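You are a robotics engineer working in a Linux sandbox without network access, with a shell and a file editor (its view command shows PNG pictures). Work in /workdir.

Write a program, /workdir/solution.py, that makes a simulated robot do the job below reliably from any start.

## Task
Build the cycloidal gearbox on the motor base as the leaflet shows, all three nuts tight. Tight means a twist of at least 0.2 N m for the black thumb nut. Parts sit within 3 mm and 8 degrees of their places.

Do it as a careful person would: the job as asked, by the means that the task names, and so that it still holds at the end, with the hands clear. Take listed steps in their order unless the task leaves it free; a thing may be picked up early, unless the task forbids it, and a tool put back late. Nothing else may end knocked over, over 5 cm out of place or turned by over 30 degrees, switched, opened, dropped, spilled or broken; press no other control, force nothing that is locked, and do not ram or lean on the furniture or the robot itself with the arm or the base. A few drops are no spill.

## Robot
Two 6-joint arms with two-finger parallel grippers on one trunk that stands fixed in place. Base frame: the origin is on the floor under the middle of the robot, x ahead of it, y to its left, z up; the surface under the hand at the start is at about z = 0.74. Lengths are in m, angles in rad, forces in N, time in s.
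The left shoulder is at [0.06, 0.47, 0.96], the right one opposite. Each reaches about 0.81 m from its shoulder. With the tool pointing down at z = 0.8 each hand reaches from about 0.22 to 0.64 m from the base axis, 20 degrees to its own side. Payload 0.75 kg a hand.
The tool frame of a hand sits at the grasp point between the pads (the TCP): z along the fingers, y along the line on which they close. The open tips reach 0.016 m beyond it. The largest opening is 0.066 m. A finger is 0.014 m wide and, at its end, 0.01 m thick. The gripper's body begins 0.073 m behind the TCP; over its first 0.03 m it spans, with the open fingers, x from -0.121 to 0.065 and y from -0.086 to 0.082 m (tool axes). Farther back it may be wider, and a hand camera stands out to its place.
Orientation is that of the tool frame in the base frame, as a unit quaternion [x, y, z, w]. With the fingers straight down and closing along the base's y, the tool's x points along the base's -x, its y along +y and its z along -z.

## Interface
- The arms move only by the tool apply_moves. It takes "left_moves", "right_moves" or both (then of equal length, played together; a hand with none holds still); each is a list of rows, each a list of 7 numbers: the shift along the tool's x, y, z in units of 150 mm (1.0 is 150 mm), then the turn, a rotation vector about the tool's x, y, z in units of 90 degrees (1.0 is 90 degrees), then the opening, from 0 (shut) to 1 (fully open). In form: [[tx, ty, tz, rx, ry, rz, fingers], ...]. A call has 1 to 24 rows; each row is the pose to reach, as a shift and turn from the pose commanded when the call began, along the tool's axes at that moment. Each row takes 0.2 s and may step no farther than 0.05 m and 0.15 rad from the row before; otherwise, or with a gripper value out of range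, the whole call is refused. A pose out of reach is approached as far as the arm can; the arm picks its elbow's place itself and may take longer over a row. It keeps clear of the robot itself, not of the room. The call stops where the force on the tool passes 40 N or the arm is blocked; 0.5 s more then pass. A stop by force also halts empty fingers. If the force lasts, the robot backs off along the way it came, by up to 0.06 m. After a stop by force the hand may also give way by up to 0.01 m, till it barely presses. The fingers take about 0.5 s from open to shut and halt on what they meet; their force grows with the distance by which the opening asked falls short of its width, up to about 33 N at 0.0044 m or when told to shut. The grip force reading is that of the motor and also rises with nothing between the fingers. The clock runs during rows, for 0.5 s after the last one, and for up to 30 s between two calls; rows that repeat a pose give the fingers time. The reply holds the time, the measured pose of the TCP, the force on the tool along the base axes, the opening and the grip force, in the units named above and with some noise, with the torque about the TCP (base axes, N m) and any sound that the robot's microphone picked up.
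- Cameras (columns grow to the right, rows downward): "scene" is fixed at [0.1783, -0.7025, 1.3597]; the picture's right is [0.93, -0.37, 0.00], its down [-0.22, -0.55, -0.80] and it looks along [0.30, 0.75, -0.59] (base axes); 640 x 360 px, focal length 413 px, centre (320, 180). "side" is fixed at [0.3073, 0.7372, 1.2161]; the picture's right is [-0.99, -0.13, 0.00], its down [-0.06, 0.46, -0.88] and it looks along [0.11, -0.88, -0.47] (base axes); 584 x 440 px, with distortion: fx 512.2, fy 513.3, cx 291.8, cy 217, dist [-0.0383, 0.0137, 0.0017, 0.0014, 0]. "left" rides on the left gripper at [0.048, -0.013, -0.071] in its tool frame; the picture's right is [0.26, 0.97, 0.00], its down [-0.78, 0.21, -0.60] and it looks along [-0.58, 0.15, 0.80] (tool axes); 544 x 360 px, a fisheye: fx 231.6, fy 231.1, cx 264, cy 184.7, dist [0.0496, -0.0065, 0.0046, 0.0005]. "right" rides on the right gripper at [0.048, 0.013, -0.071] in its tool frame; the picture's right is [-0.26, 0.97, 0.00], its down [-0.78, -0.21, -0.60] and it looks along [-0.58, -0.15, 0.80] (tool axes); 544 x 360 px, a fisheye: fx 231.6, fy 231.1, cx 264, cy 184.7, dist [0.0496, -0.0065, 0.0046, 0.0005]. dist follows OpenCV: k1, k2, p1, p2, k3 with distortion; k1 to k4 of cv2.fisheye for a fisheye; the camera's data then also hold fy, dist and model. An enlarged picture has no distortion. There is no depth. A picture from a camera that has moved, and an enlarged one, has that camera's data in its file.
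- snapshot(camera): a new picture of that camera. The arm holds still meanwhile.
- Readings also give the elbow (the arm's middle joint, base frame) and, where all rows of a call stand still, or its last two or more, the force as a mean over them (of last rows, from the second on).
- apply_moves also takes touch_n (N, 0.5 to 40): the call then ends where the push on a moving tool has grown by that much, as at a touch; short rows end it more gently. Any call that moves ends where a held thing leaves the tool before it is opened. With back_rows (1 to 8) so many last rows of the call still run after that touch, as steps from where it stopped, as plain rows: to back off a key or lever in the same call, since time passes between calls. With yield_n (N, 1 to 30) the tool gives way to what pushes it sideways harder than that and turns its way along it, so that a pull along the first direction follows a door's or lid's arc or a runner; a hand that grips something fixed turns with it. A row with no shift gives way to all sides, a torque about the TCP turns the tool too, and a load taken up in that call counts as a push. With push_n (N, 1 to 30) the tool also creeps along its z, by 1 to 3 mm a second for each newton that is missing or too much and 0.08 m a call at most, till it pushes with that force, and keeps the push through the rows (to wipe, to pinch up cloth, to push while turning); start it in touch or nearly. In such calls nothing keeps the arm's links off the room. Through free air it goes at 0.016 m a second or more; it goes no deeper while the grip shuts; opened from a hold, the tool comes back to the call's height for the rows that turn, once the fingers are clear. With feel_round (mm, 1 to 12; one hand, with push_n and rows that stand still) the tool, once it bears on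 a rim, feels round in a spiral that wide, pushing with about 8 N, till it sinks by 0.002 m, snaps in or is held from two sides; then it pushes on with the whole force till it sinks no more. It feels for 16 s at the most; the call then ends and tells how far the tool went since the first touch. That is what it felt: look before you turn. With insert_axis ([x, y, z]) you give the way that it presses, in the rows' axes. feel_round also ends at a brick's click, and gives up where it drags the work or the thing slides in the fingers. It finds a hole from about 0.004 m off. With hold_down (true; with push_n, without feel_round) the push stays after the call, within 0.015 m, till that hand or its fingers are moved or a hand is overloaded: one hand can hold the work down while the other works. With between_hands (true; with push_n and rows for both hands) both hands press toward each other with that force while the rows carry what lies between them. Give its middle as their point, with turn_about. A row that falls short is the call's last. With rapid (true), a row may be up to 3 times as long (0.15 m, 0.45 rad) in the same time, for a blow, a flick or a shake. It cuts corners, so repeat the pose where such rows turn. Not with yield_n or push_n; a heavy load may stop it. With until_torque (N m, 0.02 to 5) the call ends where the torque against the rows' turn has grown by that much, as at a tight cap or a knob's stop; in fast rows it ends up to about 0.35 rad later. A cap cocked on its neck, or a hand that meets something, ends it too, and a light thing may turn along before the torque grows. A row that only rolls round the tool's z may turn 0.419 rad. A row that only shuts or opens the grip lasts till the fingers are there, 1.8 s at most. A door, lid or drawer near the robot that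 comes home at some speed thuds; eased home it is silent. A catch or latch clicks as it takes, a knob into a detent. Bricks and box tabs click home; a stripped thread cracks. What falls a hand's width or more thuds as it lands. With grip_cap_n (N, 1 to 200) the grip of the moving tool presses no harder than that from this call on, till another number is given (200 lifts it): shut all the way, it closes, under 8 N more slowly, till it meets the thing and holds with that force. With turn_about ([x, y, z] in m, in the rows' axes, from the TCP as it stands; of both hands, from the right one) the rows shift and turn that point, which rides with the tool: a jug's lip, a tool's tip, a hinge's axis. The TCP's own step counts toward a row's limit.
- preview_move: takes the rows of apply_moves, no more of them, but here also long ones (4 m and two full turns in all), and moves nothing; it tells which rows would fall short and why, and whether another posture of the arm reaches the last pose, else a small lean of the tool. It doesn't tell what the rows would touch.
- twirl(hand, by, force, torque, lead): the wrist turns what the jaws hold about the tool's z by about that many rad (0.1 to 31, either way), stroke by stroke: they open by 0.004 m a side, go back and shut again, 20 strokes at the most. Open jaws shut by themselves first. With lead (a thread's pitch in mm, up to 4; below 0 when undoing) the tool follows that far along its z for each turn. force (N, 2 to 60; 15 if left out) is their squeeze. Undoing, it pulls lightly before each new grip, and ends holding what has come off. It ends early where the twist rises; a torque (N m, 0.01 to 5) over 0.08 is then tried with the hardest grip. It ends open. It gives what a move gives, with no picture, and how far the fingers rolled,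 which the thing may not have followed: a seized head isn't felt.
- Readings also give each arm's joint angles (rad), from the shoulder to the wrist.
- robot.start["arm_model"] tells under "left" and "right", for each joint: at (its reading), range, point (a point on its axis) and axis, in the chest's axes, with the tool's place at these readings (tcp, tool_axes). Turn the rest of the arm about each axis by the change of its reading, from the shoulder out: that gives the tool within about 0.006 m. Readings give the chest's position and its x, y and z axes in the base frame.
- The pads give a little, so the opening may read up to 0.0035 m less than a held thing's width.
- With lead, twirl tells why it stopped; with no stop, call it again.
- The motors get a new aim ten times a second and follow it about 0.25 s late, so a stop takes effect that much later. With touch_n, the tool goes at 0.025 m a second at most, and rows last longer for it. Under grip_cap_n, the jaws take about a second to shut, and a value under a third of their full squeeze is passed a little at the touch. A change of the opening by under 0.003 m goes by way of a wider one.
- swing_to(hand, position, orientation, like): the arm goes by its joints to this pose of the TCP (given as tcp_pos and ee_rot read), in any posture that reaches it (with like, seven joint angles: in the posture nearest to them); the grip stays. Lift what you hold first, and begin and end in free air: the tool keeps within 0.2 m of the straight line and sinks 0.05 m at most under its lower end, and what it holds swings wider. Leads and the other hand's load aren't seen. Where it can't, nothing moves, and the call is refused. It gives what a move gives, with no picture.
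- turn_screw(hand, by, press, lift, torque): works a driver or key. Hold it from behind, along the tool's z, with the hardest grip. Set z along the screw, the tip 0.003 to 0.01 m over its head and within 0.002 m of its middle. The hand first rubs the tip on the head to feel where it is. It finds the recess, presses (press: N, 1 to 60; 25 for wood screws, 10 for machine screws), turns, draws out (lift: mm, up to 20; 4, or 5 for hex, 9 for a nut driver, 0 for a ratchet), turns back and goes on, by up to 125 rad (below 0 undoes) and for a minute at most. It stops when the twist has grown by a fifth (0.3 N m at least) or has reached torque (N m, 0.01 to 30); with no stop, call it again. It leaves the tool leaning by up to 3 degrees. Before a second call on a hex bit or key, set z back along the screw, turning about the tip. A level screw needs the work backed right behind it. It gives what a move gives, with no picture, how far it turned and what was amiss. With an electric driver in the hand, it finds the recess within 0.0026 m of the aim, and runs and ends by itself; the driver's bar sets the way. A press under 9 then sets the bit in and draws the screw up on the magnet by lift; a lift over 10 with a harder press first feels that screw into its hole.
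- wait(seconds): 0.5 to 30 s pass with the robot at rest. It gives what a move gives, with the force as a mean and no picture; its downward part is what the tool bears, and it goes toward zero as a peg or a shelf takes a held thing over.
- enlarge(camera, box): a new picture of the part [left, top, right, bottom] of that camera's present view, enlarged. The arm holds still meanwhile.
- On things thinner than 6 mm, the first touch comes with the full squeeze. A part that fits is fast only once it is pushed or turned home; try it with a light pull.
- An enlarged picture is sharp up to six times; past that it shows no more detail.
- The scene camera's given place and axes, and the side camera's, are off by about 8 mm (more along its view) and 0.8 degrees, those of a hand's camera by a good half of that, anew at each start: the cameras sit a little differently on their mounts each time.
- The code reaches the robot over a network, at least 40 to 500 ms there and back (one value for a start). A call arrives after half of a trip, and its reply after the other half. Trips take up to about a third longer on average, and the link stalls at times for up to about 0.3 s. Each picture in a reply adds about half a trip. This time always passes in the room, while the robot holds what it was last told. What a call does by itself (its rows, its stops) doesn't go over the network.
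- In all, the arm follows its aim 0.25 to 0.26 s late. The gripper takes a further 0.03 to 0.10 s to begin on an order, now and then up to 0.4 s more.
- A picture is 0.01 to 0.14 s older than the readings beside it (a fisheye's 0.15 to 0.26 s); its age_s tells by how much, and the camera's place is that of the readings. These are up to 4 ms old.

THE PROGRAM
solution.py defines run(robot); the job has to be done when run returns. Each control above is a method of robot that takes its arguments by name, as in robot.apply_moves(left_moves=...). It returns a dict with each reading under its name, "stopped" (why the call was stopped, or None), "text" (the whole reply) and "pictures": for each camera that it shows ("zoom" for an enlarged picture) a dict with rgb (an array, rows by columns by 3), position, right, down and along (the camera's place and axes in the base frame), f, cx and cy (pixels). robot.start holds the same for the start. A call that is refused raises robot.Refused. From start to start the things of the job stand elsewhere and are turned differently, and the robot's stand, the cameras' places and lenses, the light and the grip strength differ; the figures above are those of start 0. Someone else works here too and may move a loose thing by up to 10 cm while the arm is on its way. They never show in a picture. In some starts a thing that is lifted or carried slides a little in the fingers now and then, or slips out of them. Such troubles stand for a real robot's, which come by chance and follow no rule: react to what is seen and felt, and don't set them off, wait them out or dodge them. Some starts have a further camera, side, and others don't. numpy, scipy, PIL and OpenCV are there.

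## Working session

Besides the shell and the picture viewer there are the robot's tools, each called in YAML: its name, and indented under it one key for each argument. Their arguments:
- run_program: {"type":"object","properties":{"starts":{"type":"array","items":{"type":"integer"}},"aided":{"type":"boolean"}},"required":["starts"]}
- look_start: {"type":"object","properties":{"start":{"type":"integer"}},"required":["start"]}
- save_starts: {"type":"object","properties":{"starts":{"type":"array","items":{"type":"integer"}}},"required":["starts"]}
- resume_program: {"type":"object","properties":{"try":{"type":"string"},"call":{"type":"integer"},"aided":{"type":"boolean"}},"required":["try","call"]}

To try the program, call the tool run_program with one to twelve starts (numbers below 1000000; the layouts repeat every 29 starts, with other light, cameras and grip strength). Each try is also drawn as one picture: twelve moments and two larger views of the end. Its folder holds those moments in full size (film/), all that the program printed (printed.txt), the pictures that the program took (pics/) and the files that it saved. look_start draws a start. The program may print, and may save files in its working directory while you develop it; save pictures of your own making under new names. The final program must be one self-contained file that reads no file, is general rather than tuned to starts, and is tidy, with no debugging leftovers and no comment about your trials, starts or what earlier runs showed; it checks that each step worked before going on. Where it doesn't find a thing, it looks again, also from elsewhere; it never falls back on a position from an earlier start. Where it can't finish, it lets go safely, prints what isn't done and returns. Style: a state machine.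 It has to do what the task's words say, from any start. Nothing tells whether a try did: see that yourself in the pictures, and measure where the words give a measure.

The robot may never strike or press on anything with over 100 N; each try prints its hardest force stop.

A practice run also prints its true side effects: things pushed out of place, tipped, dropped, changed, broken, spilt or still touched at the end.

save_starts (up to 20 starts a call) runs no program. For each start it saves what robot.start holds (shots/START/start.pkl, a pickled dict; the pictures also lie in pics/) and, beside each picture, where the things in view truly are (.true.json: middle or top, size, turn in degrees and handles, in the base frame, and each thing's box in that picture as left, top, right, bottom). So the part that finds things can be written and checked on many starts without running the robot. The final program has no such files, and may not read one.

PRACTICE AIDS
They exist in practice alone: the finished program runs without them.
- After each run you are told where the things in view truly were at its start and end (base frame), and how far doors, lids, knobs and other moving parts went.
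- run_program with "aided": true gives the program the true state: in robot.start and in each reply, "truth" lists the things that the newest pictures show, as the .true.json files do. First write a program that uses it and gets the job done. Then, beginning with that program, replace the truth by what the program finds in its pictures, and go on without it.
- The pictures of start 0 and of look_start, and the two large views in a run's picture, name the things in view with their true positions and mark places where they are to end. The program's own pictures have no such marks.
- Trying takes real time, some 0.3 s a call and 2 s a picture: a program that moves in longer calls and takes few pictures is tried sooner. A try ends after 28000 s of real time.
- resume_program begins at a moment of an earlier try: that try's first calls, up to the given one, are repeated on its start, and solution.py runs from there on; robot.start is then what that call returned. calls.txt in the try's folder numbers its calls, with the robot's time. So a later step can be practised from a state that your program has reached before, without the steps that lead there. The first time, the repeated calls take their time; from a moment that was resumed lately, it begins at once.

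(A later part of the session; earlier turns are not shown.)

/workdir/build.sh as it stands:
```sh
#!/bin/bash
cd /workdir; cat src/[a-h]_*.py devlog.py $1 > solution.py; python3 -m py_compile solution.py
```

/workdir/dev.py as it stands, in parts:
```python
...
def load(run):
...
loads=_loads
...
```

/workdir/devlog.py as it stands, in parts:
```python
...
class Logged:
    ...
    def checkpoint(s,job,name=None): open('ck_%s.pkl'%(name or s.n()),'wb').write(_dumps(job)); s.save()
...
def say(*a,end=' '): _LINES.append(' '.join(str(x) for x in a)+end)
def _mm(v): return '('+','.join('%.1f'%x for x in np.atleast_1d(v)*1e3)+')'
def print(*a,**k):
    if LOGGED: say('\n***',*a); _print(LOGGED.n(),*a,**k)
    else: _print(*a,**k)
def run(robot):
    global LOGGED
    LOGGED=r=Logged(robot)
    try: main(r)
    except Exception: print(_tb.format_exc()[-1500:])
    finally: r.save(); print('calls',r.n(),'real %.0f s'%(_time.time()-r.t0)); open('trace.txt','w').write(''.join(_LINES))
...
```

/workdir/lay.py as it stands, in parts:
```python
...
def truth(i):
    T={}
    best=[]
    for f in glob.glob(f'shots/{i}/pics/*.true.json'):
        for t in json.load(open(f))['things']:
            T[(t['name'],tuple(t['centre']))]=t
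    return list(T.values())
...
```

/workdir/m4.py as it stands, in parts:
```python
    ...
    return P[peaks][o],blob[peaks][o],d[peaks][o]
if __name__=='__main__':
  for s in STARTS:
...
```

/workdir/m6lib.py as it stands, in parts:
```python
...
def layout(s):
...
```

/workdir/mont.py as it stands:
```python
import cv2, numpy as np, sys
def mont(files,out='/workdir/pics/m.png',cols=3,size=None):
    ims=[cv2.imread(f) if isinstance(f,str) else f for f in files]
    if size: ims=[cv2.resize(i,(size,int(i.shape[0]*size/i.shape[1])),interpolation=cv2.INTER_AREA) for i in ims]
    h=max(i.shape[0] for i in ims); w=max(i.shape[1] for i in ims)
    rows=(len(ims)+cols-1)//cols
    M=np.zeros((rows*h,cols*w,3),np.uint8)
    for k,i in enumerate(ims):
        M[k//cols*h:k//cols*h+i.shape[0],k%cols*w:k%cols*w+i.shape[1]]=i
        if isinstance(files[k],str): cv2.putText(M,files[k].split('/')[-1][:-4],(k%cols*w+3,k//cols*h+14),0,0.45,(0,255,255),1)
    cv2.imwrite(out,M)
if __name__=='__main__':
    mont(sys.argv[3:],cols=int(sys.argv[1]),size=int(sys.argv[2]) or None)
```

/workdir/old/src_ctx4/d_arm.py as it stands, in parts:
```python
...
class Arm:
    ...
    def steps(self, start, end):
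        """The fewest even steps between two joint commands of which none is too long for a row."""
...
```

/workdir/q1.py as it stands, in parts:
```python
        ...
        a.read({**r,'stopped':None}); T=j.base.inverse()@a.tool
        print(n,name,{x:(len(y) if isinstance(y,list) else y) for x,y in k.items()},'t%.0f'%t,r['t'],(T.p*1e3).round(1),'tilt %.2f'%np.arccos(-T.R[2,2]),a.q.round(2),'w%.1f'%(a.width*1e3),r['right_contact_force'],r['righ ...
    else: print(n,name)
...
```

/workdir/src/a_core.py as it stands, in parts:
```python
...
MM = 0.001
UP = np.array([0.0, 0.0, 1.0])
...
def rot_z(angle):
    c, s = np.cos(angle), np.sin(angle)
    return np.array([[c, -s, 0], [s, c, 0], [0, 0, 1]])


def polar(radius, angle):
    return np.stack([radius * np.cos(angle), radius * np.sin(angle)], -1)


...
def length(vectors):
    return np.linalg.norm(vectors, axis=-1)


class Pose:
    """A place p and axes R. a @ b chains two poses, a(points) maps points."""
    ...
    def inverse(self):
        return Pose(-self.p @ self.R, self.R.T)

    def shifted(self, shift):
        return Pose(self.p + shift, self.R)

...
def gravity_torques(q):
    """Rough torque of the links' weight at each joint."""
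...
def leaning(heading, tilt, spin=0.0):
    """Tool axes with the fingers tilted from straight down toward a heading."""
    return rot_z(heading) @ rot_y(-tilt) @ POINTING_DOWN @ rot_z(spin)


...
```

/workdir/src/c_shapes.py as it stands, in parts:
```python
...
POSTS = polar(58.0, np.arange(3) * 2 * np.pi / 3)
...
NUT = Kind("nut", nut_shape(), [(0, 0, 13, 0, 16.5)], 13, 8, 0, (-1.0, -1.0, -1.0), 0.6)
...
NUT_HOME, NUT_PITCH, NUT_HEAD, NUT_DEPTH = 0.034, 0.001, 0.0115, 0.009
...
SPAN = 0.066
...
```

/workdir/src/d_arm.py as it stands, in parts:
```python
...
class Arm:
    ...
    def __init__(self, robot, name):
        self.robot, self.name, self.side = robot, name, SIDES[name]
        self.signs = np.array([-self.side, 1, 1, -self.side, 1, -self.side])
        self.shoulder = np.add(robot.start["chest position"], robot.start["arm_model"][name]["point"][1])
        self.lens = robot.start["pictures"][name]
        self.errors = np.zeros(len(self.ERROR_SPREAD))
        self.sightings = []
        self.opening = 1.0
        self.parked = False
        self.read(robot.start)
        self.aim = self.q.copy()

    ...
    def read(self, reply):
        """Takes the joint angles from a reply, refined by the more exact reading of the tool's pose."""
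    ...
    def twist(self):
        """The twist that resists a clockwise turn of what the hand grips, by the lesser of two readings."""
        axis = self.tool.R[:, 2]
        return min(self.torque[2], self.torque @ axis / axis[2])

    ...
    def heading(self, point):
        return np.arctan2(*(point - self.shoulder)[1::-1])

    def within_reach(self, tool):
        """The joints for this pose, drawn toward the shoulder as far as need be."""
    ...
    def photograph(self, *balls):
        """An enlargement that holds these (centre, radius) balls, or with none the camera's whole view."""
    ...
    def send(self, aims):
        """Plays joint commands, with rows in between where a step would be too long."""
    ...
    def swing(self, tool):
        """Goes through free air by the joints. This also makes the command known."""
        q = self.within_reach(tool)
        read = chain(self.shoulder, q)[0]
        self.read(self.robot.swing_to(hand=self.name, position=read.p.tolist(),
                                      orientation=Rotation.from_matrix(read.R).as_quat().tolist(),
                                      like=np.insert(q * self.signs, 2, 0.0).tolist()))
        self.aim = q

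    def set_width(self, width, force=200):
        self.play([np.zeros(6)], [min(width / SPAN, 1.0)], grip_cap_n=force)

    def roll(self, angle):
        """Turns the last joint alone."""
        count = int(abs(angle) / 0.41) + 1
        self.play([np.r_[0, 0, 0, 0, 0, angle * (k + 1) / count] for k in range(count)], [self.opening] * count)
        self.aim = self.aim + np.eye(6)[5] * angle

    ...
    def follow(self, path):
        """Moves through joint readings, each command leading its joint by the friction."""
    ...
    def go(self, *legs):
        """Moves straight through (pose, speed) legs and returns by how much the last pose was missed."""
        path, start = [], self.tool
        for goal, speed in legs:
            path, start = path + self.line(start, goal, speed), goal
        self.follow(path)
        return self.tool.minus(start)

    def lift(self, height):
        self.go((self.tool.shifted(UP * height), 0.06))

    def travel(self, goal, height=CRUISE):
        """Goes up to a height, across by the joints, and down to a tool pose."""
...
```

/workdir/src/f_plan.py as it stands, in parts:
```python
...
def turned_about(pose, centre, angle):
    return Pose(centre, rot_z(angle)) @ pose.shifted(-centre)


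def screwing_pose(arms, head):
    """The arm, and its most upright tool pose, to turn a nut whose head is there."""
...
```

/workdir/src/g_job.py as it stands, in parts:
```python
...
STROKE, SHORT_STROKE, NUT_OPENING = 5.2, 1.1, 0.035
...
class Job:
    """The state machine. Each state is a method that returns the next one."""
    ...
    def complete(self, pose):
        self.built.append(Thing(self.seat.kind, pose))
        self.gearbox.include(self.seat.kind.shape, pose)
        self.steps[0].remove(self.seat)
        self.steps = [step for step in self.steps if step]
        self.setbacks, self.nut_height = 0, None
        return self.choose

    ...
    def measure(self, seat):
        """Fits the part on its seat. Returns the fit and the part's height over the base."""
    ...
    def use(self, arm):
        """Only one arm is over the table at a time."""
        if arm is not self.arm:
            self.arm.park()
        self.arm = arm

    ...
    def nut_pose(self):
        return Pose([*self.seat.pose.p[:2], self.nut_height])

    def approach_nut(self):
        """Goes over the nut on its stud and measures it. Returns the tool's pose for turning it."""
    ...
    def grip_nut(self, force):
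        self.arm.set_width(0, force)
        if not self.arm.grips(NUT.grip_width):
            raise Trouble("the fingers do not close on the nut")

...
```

```bash
cd /workdir && cat > tr.py <<'E'
from dev import *
def calls(run,ck,lo,hi,first=0):
    log,notes=load(run); j=loads(ck)
    for n in range(lo,min(hi,len(log))):
        name,k,r,t=log[n]
        h=[x for x in ('left','right') if x+'_moves' in k or k.get('hand')==x]
        if not h or 'refused' in r: print(n,name,r.get('refused','')); continue
        h=h[0]; a=[x for x in j.arms if x.name==h][0]
        a.read({**r,'stopped':None}); T=j.base.inverse()@a.tool
        print(n,name[:5],h[0],{x.replace(h+'_',''):(len(y) if isinstance(y,list) else y) for x,y in k.items() if x not in('hand','position','orientation','like')},'t%.0f'%t,r['t'],(T.p*1e3).round(1),'tilt %.2f'%np.arccos(-T.R[2,2]),a.q.round(2),'w%.1f'%(a.width*1e3),r[h+'_contact_force'],r[h+'_ft_torque'],r.get('stopped') or '')
    return log,notes,j
if __name__=='__main__': calls(sys.argv[1],sys.argv[2],int(sys.argv[3]),int(sys.argv[4]))
E
python3 tr.py runs/035_start2 runs/035_start2/ck_863.pkl 866 882;python3 tr.py runs/035_start2 runs/035_start2/ck_757.pkl 757 790; python3 tr.py runs/035_start2 runs/035_start2/ck_638.pkl 660 675; for i in 24 25 26 27 28 29 30; do echo == $i; cat runs/0${i}_start0/printed.txt; done
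```

```text
866 apply l {'moves': 14} t3937 1539.7 [-15.7 185.6 252.8] tilt 0.18 [-0.54  0.32  1.16 -0.03  1.49  0.02] w34.9 [-10.6, 6.8, -4.8] [0.2, 0.24, 0.0] 
867 apply l {'moves': 13} t3940 1542.9 [55.3  1.7 83. ] tilt 0.32 [-0.76  0.92  0.7  -0.03  1.21  0.04] w34.9 [4.5, -4.2, 4.1] [0.21, 0.2, 0.0] 
868 enlarge 
869 apply l {'moves': 7} t3945 1545.6 [57.7  4.2 60.3] tilt 0.32 [-0.76  0.94  0.75 -0.02  1.14  0.04] w34.9 [3.3, -2.7, 4.2] [0.14, 0.19, -0.01] 
870 apply l {'moves': 6} t3955 1547.6 [70.8 25.7 55.7] tilt 0.31 [-0.73  0.94  0.75  0.    1.14 -2.17] w34.1 [-0.3, 13.0, 6.5] [-0.05, -0.08, -0.29] 
871 apply l {'moves': 1, 'grip_cap_n': 12} t3967 1549.6 [61.2 14.  53.9] tilt 0.31 [-0.74  0.94  0.76 -0.02  1.14 -2.19] w0.2 [-5.6, 9.4, 0.8] [0.24, 0.05, -0.01] 
872 wait 
873 apply l {'moves': 1, 'grip_cap_n': 200} t3982 1552.3 [61.9 13.6 54. ] tilt 0.31 [-0.74  0.94  0.76 -0.02  1.14 -2.19] w7.9 [-4.9, 9.2, 0.8] [0.02, -0.11, -0.04] 
874 apply l {'moves': 6} t3989 1554.1 [ 59.    6.7 144.7] tilt 0.31 [-0.75  0.97  0.4  -0.02  1.46 -2.19] w7.9 [-14.3, 12.7, -3.7] [-0.12, -0.2, 0.0] 
875 swing l {} t3990 1555.0 [ 53.8  10.6 151.8] tilt 0.29 [-0.75  0.98  0.36 -0.02  1.52 -2.19] w7.9 [-11.3, 9.1, -2.9] [-0.08, -0.15, -0.03] 
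876 apply l {'moves': 12} t3994 1558.4 [ 55.4   6.  139.6] tilt 0.30 [-0.76  0.96  0.45 -0.03  1.45 -0.96] w35.1 [18.3, -16.6, 1.9] [0.17, 0.17, 0.02] 
877 apply l {'moves': 12} t3998 1561.6 [54.6  2.6 77.3] tilt 0.31 [-0.76  0.93  0.7  -0.03  1.21  0.05] w35.1 [-11.6, 11.7, -1.8] [-0.17, -0.16, -0.01] 
878 enlarge 
879 apply l {'moves': 9} t4003 1564.5 [60.8 -5.8 59.8] tilt 0.32 [-0.77  1.    0.64 -0.02  1.2   0.04] w35.1 [3.5, -3.2, 4.9] [0.24, 0.14, -0.05] 
880 apply l {'moves': 6} t4014 1566.4 [75.1 17.1 54.6] tilt 0.31 [-0.73  1.    0.65  0.    1.19 -2.21] w33.6 [8.9, 5.1, -0.2] [0.23, -0.08, -0.03] 
881 apply l {'moves': 1, 'grip_cap_n': 12} t4023 1568.2 [64.5  3.  52.8] tilt 0.31 [-0.76  1.    0.65 -0.02  1.19 -2.23] w0.0 [6.5, -2.1, 3.6] [0.25, 0.23, 0.01] 
757 enlarge 
758 apply r {'moves': 9} t3232 1348.1 [-28.6 -51.2  86. ] tilt 0.10 [ 0.92  0.86  0.78 -0.04  1.38  0.04] w34.8 [1.3, 2.7, 4.0] [-0.17, 0.19, 0.02] 
759 enlarge 
760 apply r {'moves': 8} t3238 1351.1 [-29.9 -50.7  60.5] tilt 0.10 [ 0.92  0.88  0.84 -0.03  1.31  0.04] w34.8 [3.1, 1.5, 4.4] [-0.13, 0.25, 0.01] 
761 apply r {'moves': 7} t3241 1353.1 [-30.4 -51.   55.1] tilt 0.09 [ 0.92  0.88  0.85 -0.03  1.3  -2.54] w34.8 [2.8, 4.4, 1.9] [-0.23, 0.09, 0.0] 
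762 apply r {'moves': 1, 'grip_cap_n': 12} t3247 1354.5 [-30.6 -51.7  54.8] tilt 0.09 [ 0.92  0.88  0.85 -0.04  1.31 -2.55] w25.1 [-6.8, -9.2, -0.1] [0.0, -0.27, 0.0] 
763 apply r {'moves': 13} t3264 1357.8 [-29.5 -51.1  54.6] tilt 0.10 [ 0.92  0.88  0.84 -0.03  1.3   2.6 ] w25.2 [-0.3, -1.0, 2.9] [0.07, -0.07, 0.04] 
764 apply r {'moves': 1, 'grip_cap_n': 200} t3268 1359.1 [-30.  -51.   54.4] tilt 0.09 [ 0.92  0.88  0.84 -0.03  1.3   2.62] w35.2 [4.0, 5.0, 2.2] [-0.1, 0.0, 0.05] 
765 apply r {'moves': 13} t3273 1362.3 [-30.4 -51.2  54.2] tilt 0.09 [ 0.92  0.89  0.84 -0.03  1.31 -2.53] w35.2 [4.0, 5.3, 2.7] [-0.13, 0.19, 0.0] 
766 apply r {'moves': 1, 'grip_cap_n': 12} t3279 1363.6 [-30.2 -51.5  53.9] tilt 0.09 [ 0.92  0.89  0.85 -0.03  1.3  -2.55] w25.0 [2.4, 2.9, 2.6] [-0.07, -0.09, 0.04] 
767 apply r {'moves': 13} t3297 1366.8 [-29.9 -51.5  53.2] tilt 0.09 [ 0.92  0.89  0.85 -0.04  1.3   2.6 ] w25.0 [-5.3, -8.8, 0.0] [0.17, -0.14, 0.02] 
768 apply r {'moves': 1, 'grip_cap_n': 200} t3301 1367.8 [-30.2 -51.3  53.1] tilt 0.09 [ 0.92  0.89  0.85 -0.03  1.3   2.62] w35.0 [1.8, 1.1, 1.0] [0.06, -0.12, 0.07] 
769 apply r {'moves': 13} t3306 1371.1 [-30.8 -51.6  53.3] tilt 0.09 [ 0.92  0.89  0.84 -0.03  1.31 -2.53] w35.0 [2.3, 3.4, 1.8] [-0.15, 0.04, 0.03] 
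770 apply r {'moves': 1, 'grip_cap_n': 12} t3310 1372.3 [-31.3 -52.   53.2] tilt 0.09 [ 0.92  0.89  0.84 -0.03  1.31 -2.54] w25.3 [-0.9, -1.5, 2.3] [-0.2, 0.19, -0.1] 
771 apply r {'moves': 13} t3328 1375.6 [-29.6 -51.2  53. ] tilt 0.09 [ 0.92  0.89  0.85 -0.04  1.3   2.6 ] w25.1 [-3.5, -5.2, 0.0] [0.16, -0.06, 0.05] 
772 apply r {'moves': 1, 'grip_cap_n': 200} t3332 1376.9 [-30.6 -51.3  52.7] tilt 0.09 [ 0.92  0.89  0.85 -0.03  1.3   2.62] w35.3 [0.6, 0.3, 1.8] [0.0, -0.15, -0.01] 
773 apply r {'moves': 13} t3336 1380.1 [-31.6 -52.3  51.4] tilt 0.08 [ 0.92  0.89  0.85 -0.03  1.31 -2.54] w35.3 [-8.0, -11.0, -0.3] [0.15, -0.15, 0.05] 
774 apply r {'moves': 1, 'grip_cap_n': 12} t3341 1381.4 [-31.9 -52.2  51.5] tilt 0.08 [ 0.92  0.89  0.85 -0.03  1.31 -2.55] w24.9 [-0.3, 0.0, 1.2] [-0.27, 0.01, -0.03] 
775 apply r {'moves': 13} t3361 1384.6 [-29.5 -51.9  52.4] tilt 0.09 [ 0.92  0.89  0.85 -0.04  1.3   2.6 ] w25.0 [-2.3, -2.8, 0.2] [0.02, 0.0, 0.05] 
776 apply r {'moves': 1, 'grip_cap_n': 200} t3366 1385.7 [-30.8 -52.4  52.6] tilt 0.09 [ 0.92  0.89  0.84 -0.03  1.31  2.61] w35.2 [-9.4, -12.2, -2.0] [0.16, -0.22, 0.05] 
777 apply r {'moves': 13} t3372 1388.9 [-31.6 -53.   50.1] tilt 0.08 [ 0.92  0.89  0.85 -0.03  1.3  -2.53] w35.2 [-8.0, -9.8, -2.0] [0.12, -0.23, 0.01] 
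778 apply r {'moves': 1, 'grip_cap_n': 12} t3378 1390.3 [-31.3 -52.5  52.5] tilt 0.08 [ 0.92  0.89  0.84 -0.03  1.31 -2.55] w25.3 [0.1, -0.1, 3.2] [-0.28, 0.02, 0.0] 
779 apply r {'moves': 13} t3398 1393.5 [-29.8 -52.2  52.6] tilt 0.09 [ 0.92  0.89  0.84 -0.04  1.31  2.6 ] w25.2 [0.2, -0.2, 0.8] [-0.21, 0.1, 0.01] 
780 apply r {'moves': 1, 'grip_cap_n': 200} t3403 1395.3 [-30.7 -52.3  52.6] tilt 0.08 [ 0.92  0.89  0.84 -0.03  1.31  2.62] w35.3 [-2.0, -1.9, 0.8] [-0.12, 0.21, -0.03] 
781 apply r {'moves': 13} t3409 1398.5 [-31.4 -52.4  49.6] tilt 0.08 [ 0.92  0.89  0.85 -0.03  1.3  -2.54] w35.3 [3.0, 4.2, 0.5] [-0.18, 0.1, 0.02] 
782 apply r {'moves': 1, 'grip_cap_n': 12} t3416 1400.0 [-31.6 -52.5  49.7] tilt 0.08 [ 0.92  0.89  0.85 -0.03  1.3  -2.55] w25.2 [-5.3, -6.2, 0.3] [0.16, -0.08, -0.03] 
783 apply r {'moves': 13} t3438 1403.2 [-29.8 -52.6  49.6] tilt 0.09 [ 0.92  0.89  0.85 -0.04  1.3   2.6 ] w25.3 [-1.1, -1.4, 0.0] [0.18, -0.17, 0.06] 
784 apply r {'moves': 1, 'grip_cap_n': 200} t3444 1404.3 [-30.3 -52.3  49.5] tilt 0.09 [ 0.92  0.89  0.85 -0.04  1.3   2.62] w35.1 [4.7, 6.1, 0.9] [-0.09, -0.01, 0.03] 
785 apply r {'moves': 7} t3447 1406.3 [-31.4 -52.3  51.3] tilt 0.08 [ 0.92  0.89  0.85 -0.03  1.31  0.05] w35.1 [3.6, 4.1, 1.4] [-0.16, 0.1, -0.03] 
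786 apply r {'moves': 5} t3450 1407.9 [-31.7 -52.6  74.8] tilt 0.08 [ 0.92  0.87  0.81 -0.03  1.37  0.04] w35.1 [3.7, 4.8, -4.8] [0.16, -0.12, -0.01] 
787 enlarge 
788 apply r {'moves': 9} t3456 1411.3 [-29.6 -51.4  79.8] tilt 0.10 [ 0.92  0.86  0.81 -0.04  1.36  0.04] w35.1 [-1.1, -0.3, 3.2] [0.04, 0.01, -0.04] 
789 enlarge 
660 apply l {'moves': 11} t2552 1188.9 [-27.3  51.2  54.2] tilt 0.00 [-0.8   0.74  1.11 -0.02  1.3  -0.51] w34.8 [4.2, -3.7, -5.0] [-0.16, -0.04, 0.0] 
661 apply l {'moves': 1, 'grip_cap_n': 200} t2557 1189.9 [-27.9  50.3  54.8] tilt 0.00 [-0.8   0.74  1.11 -0.02  1.3  -0.51] w24.7 [-2.5, 0.1, -5.4] [-0.28, -0.2, -0.03] 
662 apply l {'moves': 5} t2567 1191.6 [-28.1  49.8  53.9] tilt 0.00 [-0.8   0.74  1.11 -0.03  1.3  -0.24] w24.7 [-1.9, -0.7, 4.1] [0.22, 0.17, 0.14] 
663 apply l {'moves': 5} t2577 1193.2 [-28.5  49.4  53.5] tilt 0.00 [-0.8   0.74  1.11 -0.03  1.3   0.03] w25.2 [-1.7, 1.6, 4.5] [0.1, 0.2, 0.26] 
664 apply l {'moves': 4} t2588 1194.7 [-28.3  48.9  53.6] tilt 0.01 [-0.8   0.74  1.11 -0.03  1.29  0.15] w24.9 [5.5, -7.8, -0.6] [-0.03, -0.13, 0.17] 
665 apply l {'moves': 4} t2598 1196.1 [-28.8  49.1  53.5] tilt 0.01 [-0.8   0.74  1.11 -0.03  1.29  0.27] w24.9 [-1.4, -0.4, 2.9] [-0.08, -0.15, 0.08] 
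666 apply l {'moves': 4} t2609 1197.6 [-29.   49.6  53. ] tilt 0.00 [-0.8   0.74  1.11 -0.03  1.29  0.38] w24.4 [0.2, -1.7, 2.8] [-0.03, -0.11, 0.08] 
667 apply l {'moves': 4} t2618 1199.0 [-29.1  49.4  52.9] tilt 0.00 [-0.8   0.74  1.11 -0.03  1.3   0.47] w24.4 [-2.4, 1.8, 4.9] [0.09, 0.22, 0.2] 
668 apply l {'moves': 4} t2629 1200.5 [-29.3  49.7  52.7] tilt 0.00 [-0.8   0.74  1.11 -0.03  1.3   0.59] w24.4 [-6.4, 4.5, 4.3] [-0.14, 0.02, 0.15] 
669 apply l {'moves': 1, 'grip_cap_n': 200} t2634 1201.8 [-27.9  51.5  50.7] tilt 0.00 [-0.8   0.75  1.11 -0.03  1.3   0.6 ] w34.6 [-3.1, 1.8, 1.7] [0.14, 0.11, 0.04] 
670 apply l {'moves': 11} t2651 1204.7 [-40.9  47.8  49.2] tilt 0.03 [-0.82  0.75  1.12 -0.04  1.32 -0.49] w35.9 [-2.6, -3.3, -3.1] [-0.01, 0.0, -0.23] 
671 apply l {'moves': 1, 'grip_cap_n': 200} t2663 1205.7 [-39.5  49.7  50.9] tilt 0.03 [-0.81  0.74  1.12 -0.04  1.32 -0.5 ] w0.1 [-1.7, -3.0, -2.1] [0.22, 0.19, -0.04] 
672 wait 
673 apply l {'moves': 1, 'grip_cap_n': 200} t2675 1208.0 [-38.8  49.6  51.4] tilt 0.03 [-0.81  0.74  1.12 -0.04  1.32 -0.51] w8.0 [-1.5, -2.5, -3.3] [0.1, 0.23, 0.06] 
674 apply l {'moves': 6} t2685 1209.9 [-32.5  52.8 137.4] tilt 0.02 [-0.8   0.68  0.94 -0.03  1.55 -0.51] w7.8 [0.8, -0.9, -5.4] [-0.2, -0.1, 0.02] 
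== 24
free- 762 [-4.6 -0.1 51.6] q5 -0.13 Fz -0.9 Tz -0.03 0.0331 0.5 
free+0.62 yaw -4.6 763 [-4.1 -0.1 50.7] q5 -0.04 Fz -0.1 Tz 0.03 0.0331 0.3 
shut 764 [-2.3 -1.2 50.9] q5 -0.03 Fz -0.4 Tz -0.01 0.0247 33.0 
step 765 [-2.3 -1.2 50.9] q5 -0.03 Fz 0.1 Tz 0.27 0.0247 33.0 
0.63 yaw -4.9
step 766 [-0.8 -1.5 50.8] q5 -0.02 Fz -0.1 Tz 0.26 0.0247 33.2 
step 767 [-0.8 -1.5 50.8] q5 0.01 Fz 0.2 Tz 0.21 0.0247 33.0 
step 768 [-0.9 -1.4 50.8] q5 0.03 Fz 1.0 Tz 0.21 0.0248 32.7 
0.63 yaw -4.8
step 768 [-1.  -1.1 50.6] q5 0.05 Fz 0.6 Tz 0.14 0.0248 33.1 
step 769 [-1.  -1.  50.6] q5 0.07 Fz 0.6 Tz 0.22 0.0248 32.9 
step 770 [-1.  -1.  50.7] q5 0.11 Fz -0.4 Tz 0.22 0.0247 32.9 
0.65 yaw -4.8
step 771 [-1.2 -0.9 50.3] q5 0.16 Fz -0.6 Tz 0.26 0.0244 33.2 
step 772 [-1.1 -0.9 50.3] q5 0.21 Fz 0.2 Tz 0.33 0.0244 33.8 
step 773 [-1.2 -0.8 50.3] q5 0.26 Fz 0.9 Tz 0.35 0.0244 33.0 
0.67 yaw -5.2
open 774 [-2.7  0.  50.6] q5 0.28 Fz 0.6 Tz 0.01 0.0333 0.0 
0.70 yaw -4.5
calls 21 real 84 s
== 25
shut 766 [-0.5 -0.2 55.9] q5 -0.27 Fz -0.2 Tz 0.07 0.0244 32.9 
[('black', 77.0), ('motor', -94.0)]
-0.19 0.29 0.0244 [('black', 72.0), ('motor', -94.0)]
-0.10 0.37 0.0247 [('black', 69.0), ('motor', -94.0)]
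0.01 0.37 0.025 [('black', 68.0), ('motor', -94.0)]
0.11 0.25 0.025 [('black', 68.0), ('motor', -94.0)]
0.22 0.19 0.0253 [('black', 67.0), ('motor', -94.0)]
0.31 0.27 0.0247 [('black', 67.0), ('motor', -94.0)]
0.41 0.33 0.0247 [('black', 67.0), ('motor', -94.0)]
0.51 0.25 0.0247 [('black', 66.0), ('motor', -94.0)]
0.62 0.19 0.0247 [('black', 66.0), ('motor', -94.0)]
0.71 0.3 0.0247 [('black', 66.0), ('motor', -94.0)]
0.81 0.32 0.0247 [('black', 65.0), ('motor', -94.0)]
0.92 0.25 0.0248 [('black', 65.0), ('motor', -94.0)]
0.90 -0.27 0.0247 [('black', 65.0), ('motor', -94.0)]
0.85 -0.2 0.0247 [('black', 65.0), ('motor', -94.0)]
0.79 -0.13 0.0251 [('black', 66.0), ('motor', -94.0)]
0.75 -0.11 0.025 [('black', 66.0), ('motor', -94.0)]
0.70 -0.18 0.0243 [('black', 66.0), ('motor', -94.0)]
0.65 -0.21 0.0243 [('black', 66.0), ('motor', -94.0)]
0.61 -0.32 0.0244 [('black', 67.0), ('motor', -94.0)]
0.56 -0.29 0.0244 [('black', 69.0), ('motor', -94.0)]
0.50 -0.25 0.0244 [('black', 72.0), ('motor', -94.0)]
0.45 -0.2 0.0244 [('black', 75.0), ('motor', -94.0)]
calls 50 real 167 s
== 26
plan nut right [0.53 1.22 0.3  5.93]
 look 0.05 212 [-4.8  1.4 -0.9  1.1  2.8  0. ]
plan nut right [0.62 1.4  0.3  5.76]
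Traceback (most recent call last):
  File "solution.py", line 921, in run
    try: main(r)
         ~~~~^^^
  File "solution.py", line 1056, in main
    j.place(seat,j.pick(t,j.base@seat),0.047,[0.038]); r.checkpoint(j)
                 ~~~~~~^^^^^^^^^^^^^^^
  File "solution.py", line 965, in pick
    arm.travel(gripping(kind,thing.pose.p,h,t).shifted(UP*(kind.height-kind.grip_height+0.025)),0.92)
    ~~~~~~~~~~^^^^^^^^^^^^^^^^^^^^^^^^^^^^^^^^^^^^^^^^^^^^^^^^^^^^^^^^^^^^^^^^^^^^^^^^^^^^^^^^^^^^^^^
  File "solution.py", line 682, in travel
    return self.follow(path, settle=2, **options)
           ~~~~~~~~~~~^^^^^^^^^^^^^^^^^^^^^^^^^^^
  File "solution.py", line 659, in follow
    return self.send(aims + aims[-1:] * settle, **options)
           ~~~~~~~~~^^^^^^^^^^^^^^^^^^^^^^^^^^^^^^^^^^^^^^
  File "solution.py", line 639, in send
    self.read(self.robot.apply_moves(**{self.name + "_moves": np.array(moves).tolist()}, **options))
              ~~~~~~~~~~~~~~~~~~~~~~^^^^^^^^^^^^^^^^^^^^^^^^^^^^^^^^^^^^^^^^^^^^^^^^^^^^^^^^^^^^^^^
  File "solution.py", line 898, in f
    try: r=getattr(s.r,name)(**k)
           ~~~~~~~~~~~~~~~~~^^^^^
Refused: row 7 steps farther than a row can; nothing moved

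calls 6 real 19 s
== 27
plan nut right [0.53 1.22 0.3  5.93]
 look 0.84 185 [-3.1  0.2  0.3 -5.6  6.3  0. ]
plan nut right [0.31 1.22 0.3  5.93]
Traceback (most recent call last):
  File "solution.py", line 930, in run
    try: main(r)
         ~~~~^^^
  File "solution.py", line 1065, in main
    j.place(seat,j.pick(t,j.base@seat),0.047,[0.038]); r.checkpoint(j)
                 ~~~~~~^^^^^^^^^^^^^^^
  File "solution.py", line 978, in pick
    arm.follow(arm.line(goal.shifted(UP*(kind.height-kind.grip_height+0.01)),0.04)+arm.line(goal,0.04,goal.shifted(UP*(kind.height-kind.grip_height+0.01))),settle=2)
                                                                                   ~~~~~~~~^^^^^^^^^^^^^^^^^^^^^^^^^^^^^^^^^^^^^^^^^^^^^^^^^^^^^^^^^^^^^^^^
  File "solution.py", line 675, in line
    return [self.within_reach(start.nudged(way * (k + 1) / count)) for k in range(count)]
            ~~~~~~~~~~~~~~~~~^^^^^^^^^^^^^^^^^^^^^^^^^^^^^^^^^^^^^
  File "solution.py", line 570, in within_reach
    raise Trouble("the %s arm cannot take a pose" % self.name)
<run_path>.Trouble: the right arm cannot take a pose

calls 5 real 16 s
== 28
plan nut right [0.5  0.87 0.3  0.  ]
 look 0.80 184 [-2.8  0.7  0.3 -1.5  3.7  0. ]
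plan nut right [0.28 0.87 0.3  0.  ]
 down miss [  4.9   5.   12.   18.8 -18.1  16.1]
 in hand 0.14 169 [ 1.6 -0.9  1.3 11.8 -2.  -4.3] w 0.0001
 true miss [  0.2   3.8  11.3   6.8 -11.2  12.6]
  z 38.0 [  2.2   3.7  13.3  20.  -17.   15.2] [2.8, 4.4, 3.9] None
  BLOCKED
 seated [ -0.1   4.3   9.8 -11.  -31.3  15.5]
 after 0.09 [ 2.2  3.5 10.9 13.1  9.  15.6] [-2.9  1.  -0.8 -1.4  6.2  3.3]
centred 800 [-0.4  2.2 73.2] q5 -2.67 Fz 2.5 Tz 0.0 0.0361 0.1 
[  1.7   4.5  12.7  16.2 -15.4  20.1]
  nut 0.32 [-0.2 -0.9 36.8]
turned 807 [-0.7  0.2 67.9] q5 2.52 Fz 1.2 Tz 0.01 0.0003 0.1 
  nut 0.34 [-0.4 -2.1 33.3]
turned 818 [-1.  -0.8 66.7] q5 2.52 Fz -1.8 Tz 0.04 0.0003 25.6 
  nut 0.35 [-0.7 -1.7 33.6]
turned 829 [-0.7 -1.3 65.6] q5 2.52 Fz 1.3 Tz 0.02 0.0001 26.0 
  nut 0.33 [-0.7 -1.8 31.4]
turned 840 [-0.6 -1.5 64.1] q5 2.53 Fz 1.3 Tz -0.03 0.0002 0.1 
  nut 0.37 [-0.7 -1.8 29.3]
turned 851 [-0.9 -1.9 63.8] q5 2.52 Fz -0.6 Tz 0.03 0.0 26.2 
  nut 0.32 [-0.4 -1.5 31.7]
turned 862 [-0.9 -0.5 64.7] q5 2.52 Fz 1.8 Tz -0.02 0.0004 0.0 
  nut 0.35 [-0.9 -1.1 33.2]
turned 873 [-0.9 -1.2 63.6] q5 2.52 Fz 0.0 Tz 0.0 0.0 25.9 
  nut 0.35 [-0.8 -1.6 29.9]
turned 884 [-0.6 -1.8 63.3] q5 2.53 Fz 1.3 Tz -0.02 0.0 25.8 
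  nut 0.33 [-0.4 -1.5 30.8]
turned 895 [-0.8 -2.2 63.9] q5 2.52 Fz 0.3 Tz 0.02 0.0 25.9 
  nut 0.36 [-0.8 -1.5 28.2]
calls 69 real 139 s
== 29
plan nut right [0.5  0.87 0.3  0.  ]
 look 0.81 186 [-2.8  0.6  0.4 -3.8  6.6  0. ]
plan nut right [0.28 0.87 0.3  0.  ]
 down miss [ 0.8  0.8  1.   3.8 -3.7 -2.2]
 in hand 0.86 141 [-0.4  0.2 -0.2 -2.   1.1  0.6] w 0.0248
 true miss [ 0.9 -1.8 -1.7 -0.6  7.3  2.9]
  z 38.0 [ 0.5  0.1  1.3  0.6 -0.4  3.4] [1.6, 1.1, 7.8] None
 seated [ 0.4  0.4 -0.6  5.  -4.2  3.5]
 after 0.85 [ 0.3  0.3 -0.5 -3.1  7.5  3.5] [-2.7  0.7 -0.1  0.1 -5.8  1.4]
centred 799 [-0.5 -1.  61.3] q5 -2.64 Fz 5.4 Tz 0.01 0.0358 0.1 
[ 1.4  1.3  0.7  0.3 -4.2 -0.5]
  nut 0.85 [-0.8 -0.3 39.5]
turned 804 [-1.1 -2.1 56.8] q5 2.54 Fz 0.5 Tz 0.08 0.0262 9.0 
  nut 0.84 [-0.6 -1.6 38.7]
turned 814 [-0.9 -2.9 57. ] q5 2.54 Fz 0.4 Tz -0.01 0.0261 8.5 
  nut 0.83 [ 0.2 -2.1 37.6]
turned 824 [-0.8 -3.5 56.4] q5 2.54 Fz 3.5 Tz -0.02 0.026 8.2 
  nut 0.85 [-0.1 -2.2 37. ]
turned 834 [-1.  -3.6 56.4] q5 2.54 Fz 0.7 Tz 0.04 0.0261 7.9 
  nut 0.78 [ 0.4 -1.2 32.4]
turned 844 [-0.7 -4.  56.3] q5 2.54 Fz 1.2 Tz 0.05 0.0261 8.8 
  nut 0.84 [ 0.6 -1.2 35.6]
turned 854 [-0.7 -3.6 56. ] q5 2.54 Fz 0.3 Tz 0.03 0.0259 8.9 
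  nut 0.85 [ 0.4 -1.3 34.3]
turned 864 [-0.8 -3.7 56.7] q5 2.54 Fz 1.2 Tz 0.04 0.0263 8.6 
  nut 0.84 [ 0.6 -1.9 33.7]
turned 873 [-0.8 -3.1 56.3] q5 2.54 Fz 2.4 Tz 0.02 0.0268 6.9 
  nut 0.85 [ 2.3 -0.5 33.6]
turned 882 [13.8 -6.8 64.7] q5 0.30 Fz 1.1 Tz -0.03 0.011 0.0 stopped in row 10 (right hand): the held thing left the tool; the commanded pose is now the measured one
  nut 0.29 [ 0.1 -1.8 34.8]
calls 70 real 418 s
== 30
turned 805 [-1.4 -1.1 57.9] q5 2.54 Fz 0.6 Tz 0.0 0.0253 32.4 
turned 812 [ 0.  -2.7 56.4] q5 -2.09 Fz 3.0 Tz -0.1 0.0266 33.1 stopped in row 3 (right hand): the torque grew by the amount asked; the commanded pose is now the measured one
[([0.466, -0.029, 0.851], 179.0), ([0.408, -0.025, 0.795], -95.0)]
shut 816 [-0.7 -2.8 57.4] q5 -0.40 Fz 1.6 Tz 0.06 0.0253 32.8 
-0.28 [-0.09, 0.14, 0.03] -0.02 0.0251
-0.17 [-0.16, 0.05, 0.08] -0.1 0.0246
-0.05 [0.07, -0.33, 0.09] -0.14 0.0243
0.06 [-0.56, -0.09, 0.02] -0.17 0.0247
0.18 [-0.49, -0.49, 0.11] -0.32 0.0247
0.31 [-0.59, -0.01, 0.06] -0.2 0.0251
open 826 [-1.  -2.6 57. ] q5 0.32 Fz -0.3 Tz 0.06 0.0361 0.1 
[([0.466, -0.028, 0.851], 129.0), ([0.408, -0.024, 0.795], -94.0)]
calls 18 real 98 s
```

```bash
cd /workdir && cat lay.py; cat > q2.py <<'E'
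from dev import *
from lay import truth
for i in range(20):
    T=truth(i); b=[t for t in T if 'motor base' in t['name']][0] if isinstance(T,list) else T
    print(i,b if i==0 else '',end=' ')
    p=np.array(b['middle'][:2]); yaw=np.radians(b['turn']+90) if 'turn' in b else 0
    P=p+POSTS@rot_z(yaw)[:2,:2].T*MM
    print(p,np.degrees(yaw),[round(min(length(q-[.06,s*.47]) for s in (1,-1)),3) for q in P])
for d in ['runs/035_start0','runs/035_start2']:
    log,notes=load(d)
    print(d,[ (h,np.round(np.percentile([l[2][h+'_gripper_force'] for l in log if l[2].get(h+'_gripper_force',0)>20],[10,50,90]),1)) for h in ('left','right')])
E
python3 q2.py
```

```text
import pickle,json,glob,sys
import numpy as np, cv2
from PIL import Image
def truth(i):
    T={}
    best=[]
    for f in glob.glob(f'shots/{i}/pics/*.true.json'):
        for t in json.load(open(f))['things']:
            T[(t['name'],tuple(t['centre']))]=t
    return list(T.values())
if __name__=='__main__':
  for i in range(20):
    T=truth(i)
    print(i,len(T))
    for t in sorted(T,key=lambda t:t['name']):
        print('   ',t['name'],t['centre'],t['size'],t['yaw'],t['tilt'],t['foot_top_z'])
0 {'name': 'motor base', 'centre': [0.405, -0.02, 0.795], 'size': [0.136, 0.136, 0.111], 'yaw': -90.0, 'tilt': 0, 'foot_top_z': [0.74, 0.851], 'box': [52, 41, 167, 148]} Traceback (most recent call last):
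  File "/workdir/q2.py", line 6, in <module>
    p=np.array(b['middle'][:2]); yaw=np.radians(b['turn']+90) if 'turn' in b else 0
               ~^^^^^^^^^^
KeyError: 'middle'
```

```bash
cd /workdir && sed -i "s/b\['middle'\]/b['centre']/; s/np.radians(b\['turn'\]+90) if 'turn' in b else 0/np.radians(b['yaw']+90)/" q2.py && python3 q2.py; cat shots/0/pics/000_left.true.json | head -c 1200
```

```text
0 {'name': 'motor base', 'centre': [0.405, -0.02, 0.795], 'size': [0.136, 0.136, 0.111], 'yaw': -90.0, 'tilt': 0, 'foot_top_z': [0.74, 0.851], 'box': [52, 41, 167, 148]} [ 0.405 -0.02 ] 0.0 [np.float64(0.604), np.float64(0.542), np.float64(0.51)]
{"time_s": 0.0, "things": [{"name": "brass cam", "centre": [0.54, 0.023, 0.751], "size": [0.018, 0.018, 0.022], "yaw": -177.0, "tilt": 0, "foot_top_z": [0.74, 0.762]}, {"name": "steel roller", "centre": [0.558, 0.071, 0.758], "size": [0.01, 0.01, 0.037], "yaw": 154.0, "tilt": 0, "foot_top_z": [0.74, 0.777]}, {"name": "steel roller", "centre": [0.594, -0.047, 0.758], "size": [0.01, 0.01, 0.037], "yaw": -143.0, "tilt": 0, "foot_top_z": [0.74, 0.777]}, {"name": "steel roller", "centre": [0.372, 0.137, 0.758], "size": [0.01, 0.01, 0.037], "yaw": 85.0, "tilt": 0, "foot_top_z": [0.74, 0.777], "box": [206, 74, 216, 84]}, {"name": "steel roller", "centre": [0.263, 0.263, 0.758], "size": [0.01, 0.01, 0.037], "yaw": 33.0, "tilt": 0, "foot_top_z": [0.74, 0.777], "box": [300, 18, 312, 27]}, {"name": "steel roller", "centre": [0.471, 0.227, 0.758], "size": [0.01, 0.01, 0.037], "yaw": -117.0, "tilt": 0, "foot_top_z": [0.74, 0.777], "box": [254, 136, 260, 149]}, {"name": "steel roller", "centre": [0.456, 0.162, 0.758], "size": [0.01, 0.01, 0.037], "yaw": 78.0, "tilt": 0, "foot_top_z": [0.74, 0.777], "box": [216, 124, 226, 136]}, {"name": "steel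 roller", "centre": [0.307, -0.178, 0.758], "size": [Traceback (most recent call last):
  File "/workdir/q2.py", line 4, in <module>
    T=truth(i); b=[t for t in T if 'motor base' in t['name']][0] if isinstance(T,list) else T
                  ~~~~~~~~~~~~~~~~~~~~~~~~~~~~~~~~~~~~~~~~~~~^^^
IndexError: list index out of range
```

```bash
cd /workdir && cat m6lib.py; cat > q2.py <<'E'
from m6lib import *
for i in range(20):
    base,loose,wood=layout(i)
    P=base(np.c_[POSTS*MM,np.zeros(3)])[:,:2]
    print(i,base.p[:2],round(np.degrees(base.yaw)),[float(round(min(length(q-[.06,s*.47]) for s in (1,-1)),3)) for q in P],'n',len(loose))
for d in ['runs/035_start0','runs/035_start2']:
    log,notes=load(d)
    print(d,[ (h,np.round(np.percentile([l[2][h+'_gripper_force'] for l in log if l[2].get(h+'_gripper_force',0)>20],[10,50,90]),1)) for h in ('left','right')])
E
python3 q2.py
```

```text
from m1 import *
j0=loads('runs/031_start2/ck_61.pkl'); arms=j0.arms
for a in arms: a.errors=a.errors*0
def layout(s):
    tr=truth(s); b=[t for t in tr if t['name']=='motor base']
    if not b: b=[dict(centre={1:(.455,-.17),6:(.455,.03),17:(.405,.03),19:(.505,-.07)}[s],yaw=-90)]
    base=standing(b[0]['centre'],np.radians(b[0]['yaw']+90)); things=[]
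    for t in tr:
        if t['name'] in KN: things.append(Thing(KN[t['name']],Pose([*t['centre'][:2],TABLE],rot_z(np.radians(t['yaw']+180)))))
    h=([t['centre'] for t in tr if t['name']=='roller holder']+[base.p+[-.115,.19,0]])[0]
    wood=np.array([[h[0]+x,h[1]+y,TABLE+0.018] for x in np.arange(-.036,.037,.006) for y in np.arange(-.07,.071,.006)])
    return base,things,wood
0 [ 0.405 -0.02 ] 0 [0.604, 0.542, 0.51] n 14
1 [ 0.455 -0.17 ] 0 [0.543, 0.507, 0.443] n 14
2 [0.455 0.03 ] 0 [0.632, 0.535, 0.58] n 14
3 [ 0.455 -0.02 ] 0 [0.639, 0.572, 0.542] n 14
4 [0.455 0.03 ] 0 [0.632, 0.535, 0.58] n 14
5 [ 0.455 -0.07 ] 0 [0.604, 0.58, 0.506] n 14
6 [0.455 0.03 ] 0 [0.632, 0.535, 0.58] n 14
7 [0.455 0.03 ] 0 [0.632, 0.535, 0.58] n 14
8 [ 0.455 -0.07 ] 0 [0.604, 0.58, 0.506] n 14
9 [ 0.455 -0.07 ] 0 [0.604, 0.58, 0.506] n 14
10 [0.455 0.03 ] 0 [0.632, 0.535, 0.58] n 14
11 [ 0.405 -0.02 ] 0 [0.604, 0.542, 0.51] n 14
12 [0.405 0.08 ] 0 [0.561, 0.464, 0.542] n 14
13 [ 0.455 -0.12 ] 0 [0.572, 0.542, 0.473] n 14
14 [0.455 0.03 ] 0 [0.632, 0.535, 0.58] n 14
15 [0.505 0.08 ] 0 [0.636, 0.537, 0.606] n 14
16 [ 0.455 -0.07 ] 0 [0.604, 0.58, 0.506] n 14
17 [0.405 0.03 ] 0 [0.597, 0.502, 0.55] n 14
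18 [ 0.455 -0.07 ] 0 [0.604, 0.58, 0.506] n 14
19 [ 0.505 -0.07 ] 0 [0.643, 0.613, 0.544] n 14
runs/035_start0 [('left', array([32.7, 33. , 33.4])), ('right', array([32.6, 32.9, 33.3]))]
runs/035_start2 [('left', array([22.6, 23. , 23.4])), ('right', array([22.6, 23. , 23.4]))]
```

```bash
cd /workdir && cat > z1.py <<'E'
def tru(j):
    T=j.robot.last_truth; p=(j.base@j.seat.pose).p
    n=[t for t in T if 'nut' in t['name'] and length(np.array(t['centre'][:2])-p[:2])<0.02]; b=[t for t in T if 'motor' in t['name']]
    say('TRUE',[(t['centre'][2],t['yaw'],t['tilt']) for t in n],[(t['centre'][:2],t['yaw']) for t in b])
def steady(a):
    leads=a.LEAD+a.LEAD_BY_LOAD*gravity_torques(a.q); a.send([a.q+leads.mean(0)])
class X(Job):
    count=0
    def top(s,turns,depth,rows=10,radius=0.0085):
        head=(s.seen@s.nut_pose())(UP*0.0165); arm=s.arm
        def at(angle,dz): return Pose(head+np.r_[polar(radius,angle),dz]-s.axes@[0.0076,0,0.016],s.axes)
        a0=arm.heading(head)+np.pi/2
        arm.go((at(a0,0.006),0.04),(at(a0,-depth),0.03)); t0=_time.time()
        for part in range(int(turns/2+0.99)):
            ks=np.arange(part*2*rows,min((part+1)*2*rows,int(turns*rows)))+1
            arm.follow([arm.within_reach(at(a0-2*np.pi*k/rows,-depth-0.001*k/rows)) for k in ks])
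            say('tip',_mm(arm.tool([0.0076,0,0.016])-head),s.robot.log[-1][2][arm.name+'_contact_force'])
        say('real %.0f'%(_time.time()-t0))
        arm.go((arm.tool.shifted(UP*0.012),0.04),(Pose(head+UP*0.03-s.axes@[0.0076,0,0.016]-np.r_[polar(0.015,arm.heading(head)),0],s.axes),0.05))
        b=s.nut_height; s.nut_height=s.measure(s.nut_pose())[1]; tru(s); say('\n    TOP turns',turns,'depth',depth,'rows',rows,'gain',_mm(b-s.nut_height),'height',_mm(s.nut_height),'\n')
        return (b-s.nut_height)/turns
    def stroke(s,tool,steps,size,speed,dz=0.0,way=1,each=False):
        arm=s.arm; tool=tool.shifted((s.seen@s.nut_pose())(UP*NUT_HEAD)-tool(UP*NUT_DEPTH)); centre=tool(UP*NUT_DEPTH); tool=tool.shifted(UP*dz)
        angle=-way*steps*size/2; first=turned_about(tool,centre,-angle); t0=_time.time()
        arm.go((first.shifted(UP*0.02),0.06),(first,0.03)); s.grip_nut(200); say('F',s.robot.log[-1][2][arm.name+'_gripper_force'])
        for k in range(steps):
            a=angle+way*size*np.linspace(0,1,int(size/speed)+2)[1:]; angle=a[-1]
            arm.follow([arm.within_reach(turned_about(tool,centre,-x)) for x in a]); arm.twist()
            if each: arm.photograph((centre,0.05)); tru(s)
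        arm.set_width(NUT_OPENING); arm.twist(); arm.go((arm.tool.shifted(UP*0.02),0.05),(tool.shifted(UP*0.025),0.1))
        s.nut_height=s.measure(s.nut_pose())[1]; tru(s); say('\n    STROKE',steps,size,speed,dz,way,'real %.0f'%(_time.time()-t0),'\n')
    def screw(s):
        say('\nSCREW',s.robot.n()); s.robot.checkpoint(s)
        head=(s.base@s.nut_pose())(UP*NUT_HEAD); arm,tool=screwing_pose(s.arms,head); s.use(arm)
        tilt=np.arccos(-tool.R[2,2]); s.axes=leaning(arm.heading(head),max(tilt+0.1,0.25)); say(arm.name,'tilt %.2f'%tilt)
        arm.opening=0.0; arm.travel(Pose(head+UP*0.035-s.axes@[0.0076,0,0.016]-np.r_[polar(0.015,arm.heading(head)),0],s.axes)); s.nut_height=s.measure(s.nut_pose())[1]; tru(s)
        tests=[(0.003,10),(0.006,10),(0.009,10)] if s.count==0 else [(0.006,7),(0.006,16)]
        s.count+=1
        gains=[s.top(2,*t) for t in tests]; best=tests[int(np.argmax(gains))]
        if max(gains)>0.0003:
            for _ in range(3):
                if s.top(min(4,max(1,round((s.nut_height-NUT_HOME)/max(gains)+0.7))),*best)<0.00005: break
        arm.opening=NUT_OPENING/SPAN
        while s.nut_height>NUT_HOME+0.0006:
            tool=s.approach_nut(); arm.go((tool.shifted(UP*0.02),0.02),(tool.shifted(UP*0.001),0.03)); steady(arm)
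            angle=2*np.pi*((s.nut_height-NUT_HOME)/NUT_PITCH-0.3); count=int(angle/STROKE)+1
            for stroke in range(count):
                arm.roll(-angle/count*(1 if stroke else 0.5)); say(_mm(arm.tool.p-tool.p)); s.grip_nut(8); arm.roll(angle/count); arm.twist(); arm.set_width(NUT_OPENING)
            arm.lift(0.025); arm.roll(-angle/count/2); s.nut_height=s.measure(s.nut_pose())[1]; tru(s); say('\n')
        tool=s.approach_nut()
        for k in range(3): s.stroke(tool,1,1.0,0.13)
        s.stroke(tool,1,1.0,0.04)
        s.stroke(tool,1,1.0,0.13,-0.003)
        s.stroke(tool,1,1.0,0.13,0.003)
        if s.count==1:
            s.stroke(tool,5,0.085,0.13); s.stroke(tool,10,0.09,0.13,0,-1,True)
        if s.count==2: s.steps=[]; return s.finish
        return s.complete(s.nut_pose())
    def choose(s):
        if s.steps and s.steps[0][0].kind is NUT and s.count==1: s.steps[0]=s.steps[0][:1]
        return Job.choose(s)
    def recover(s):
        if s.setbacks>2: return None
        return Job.recover(s)
def main(r):
    j=X(r); j.steps=j.steps[4:]; j.run()
E
./build.sh z1.py
```

```text
(no output)
```

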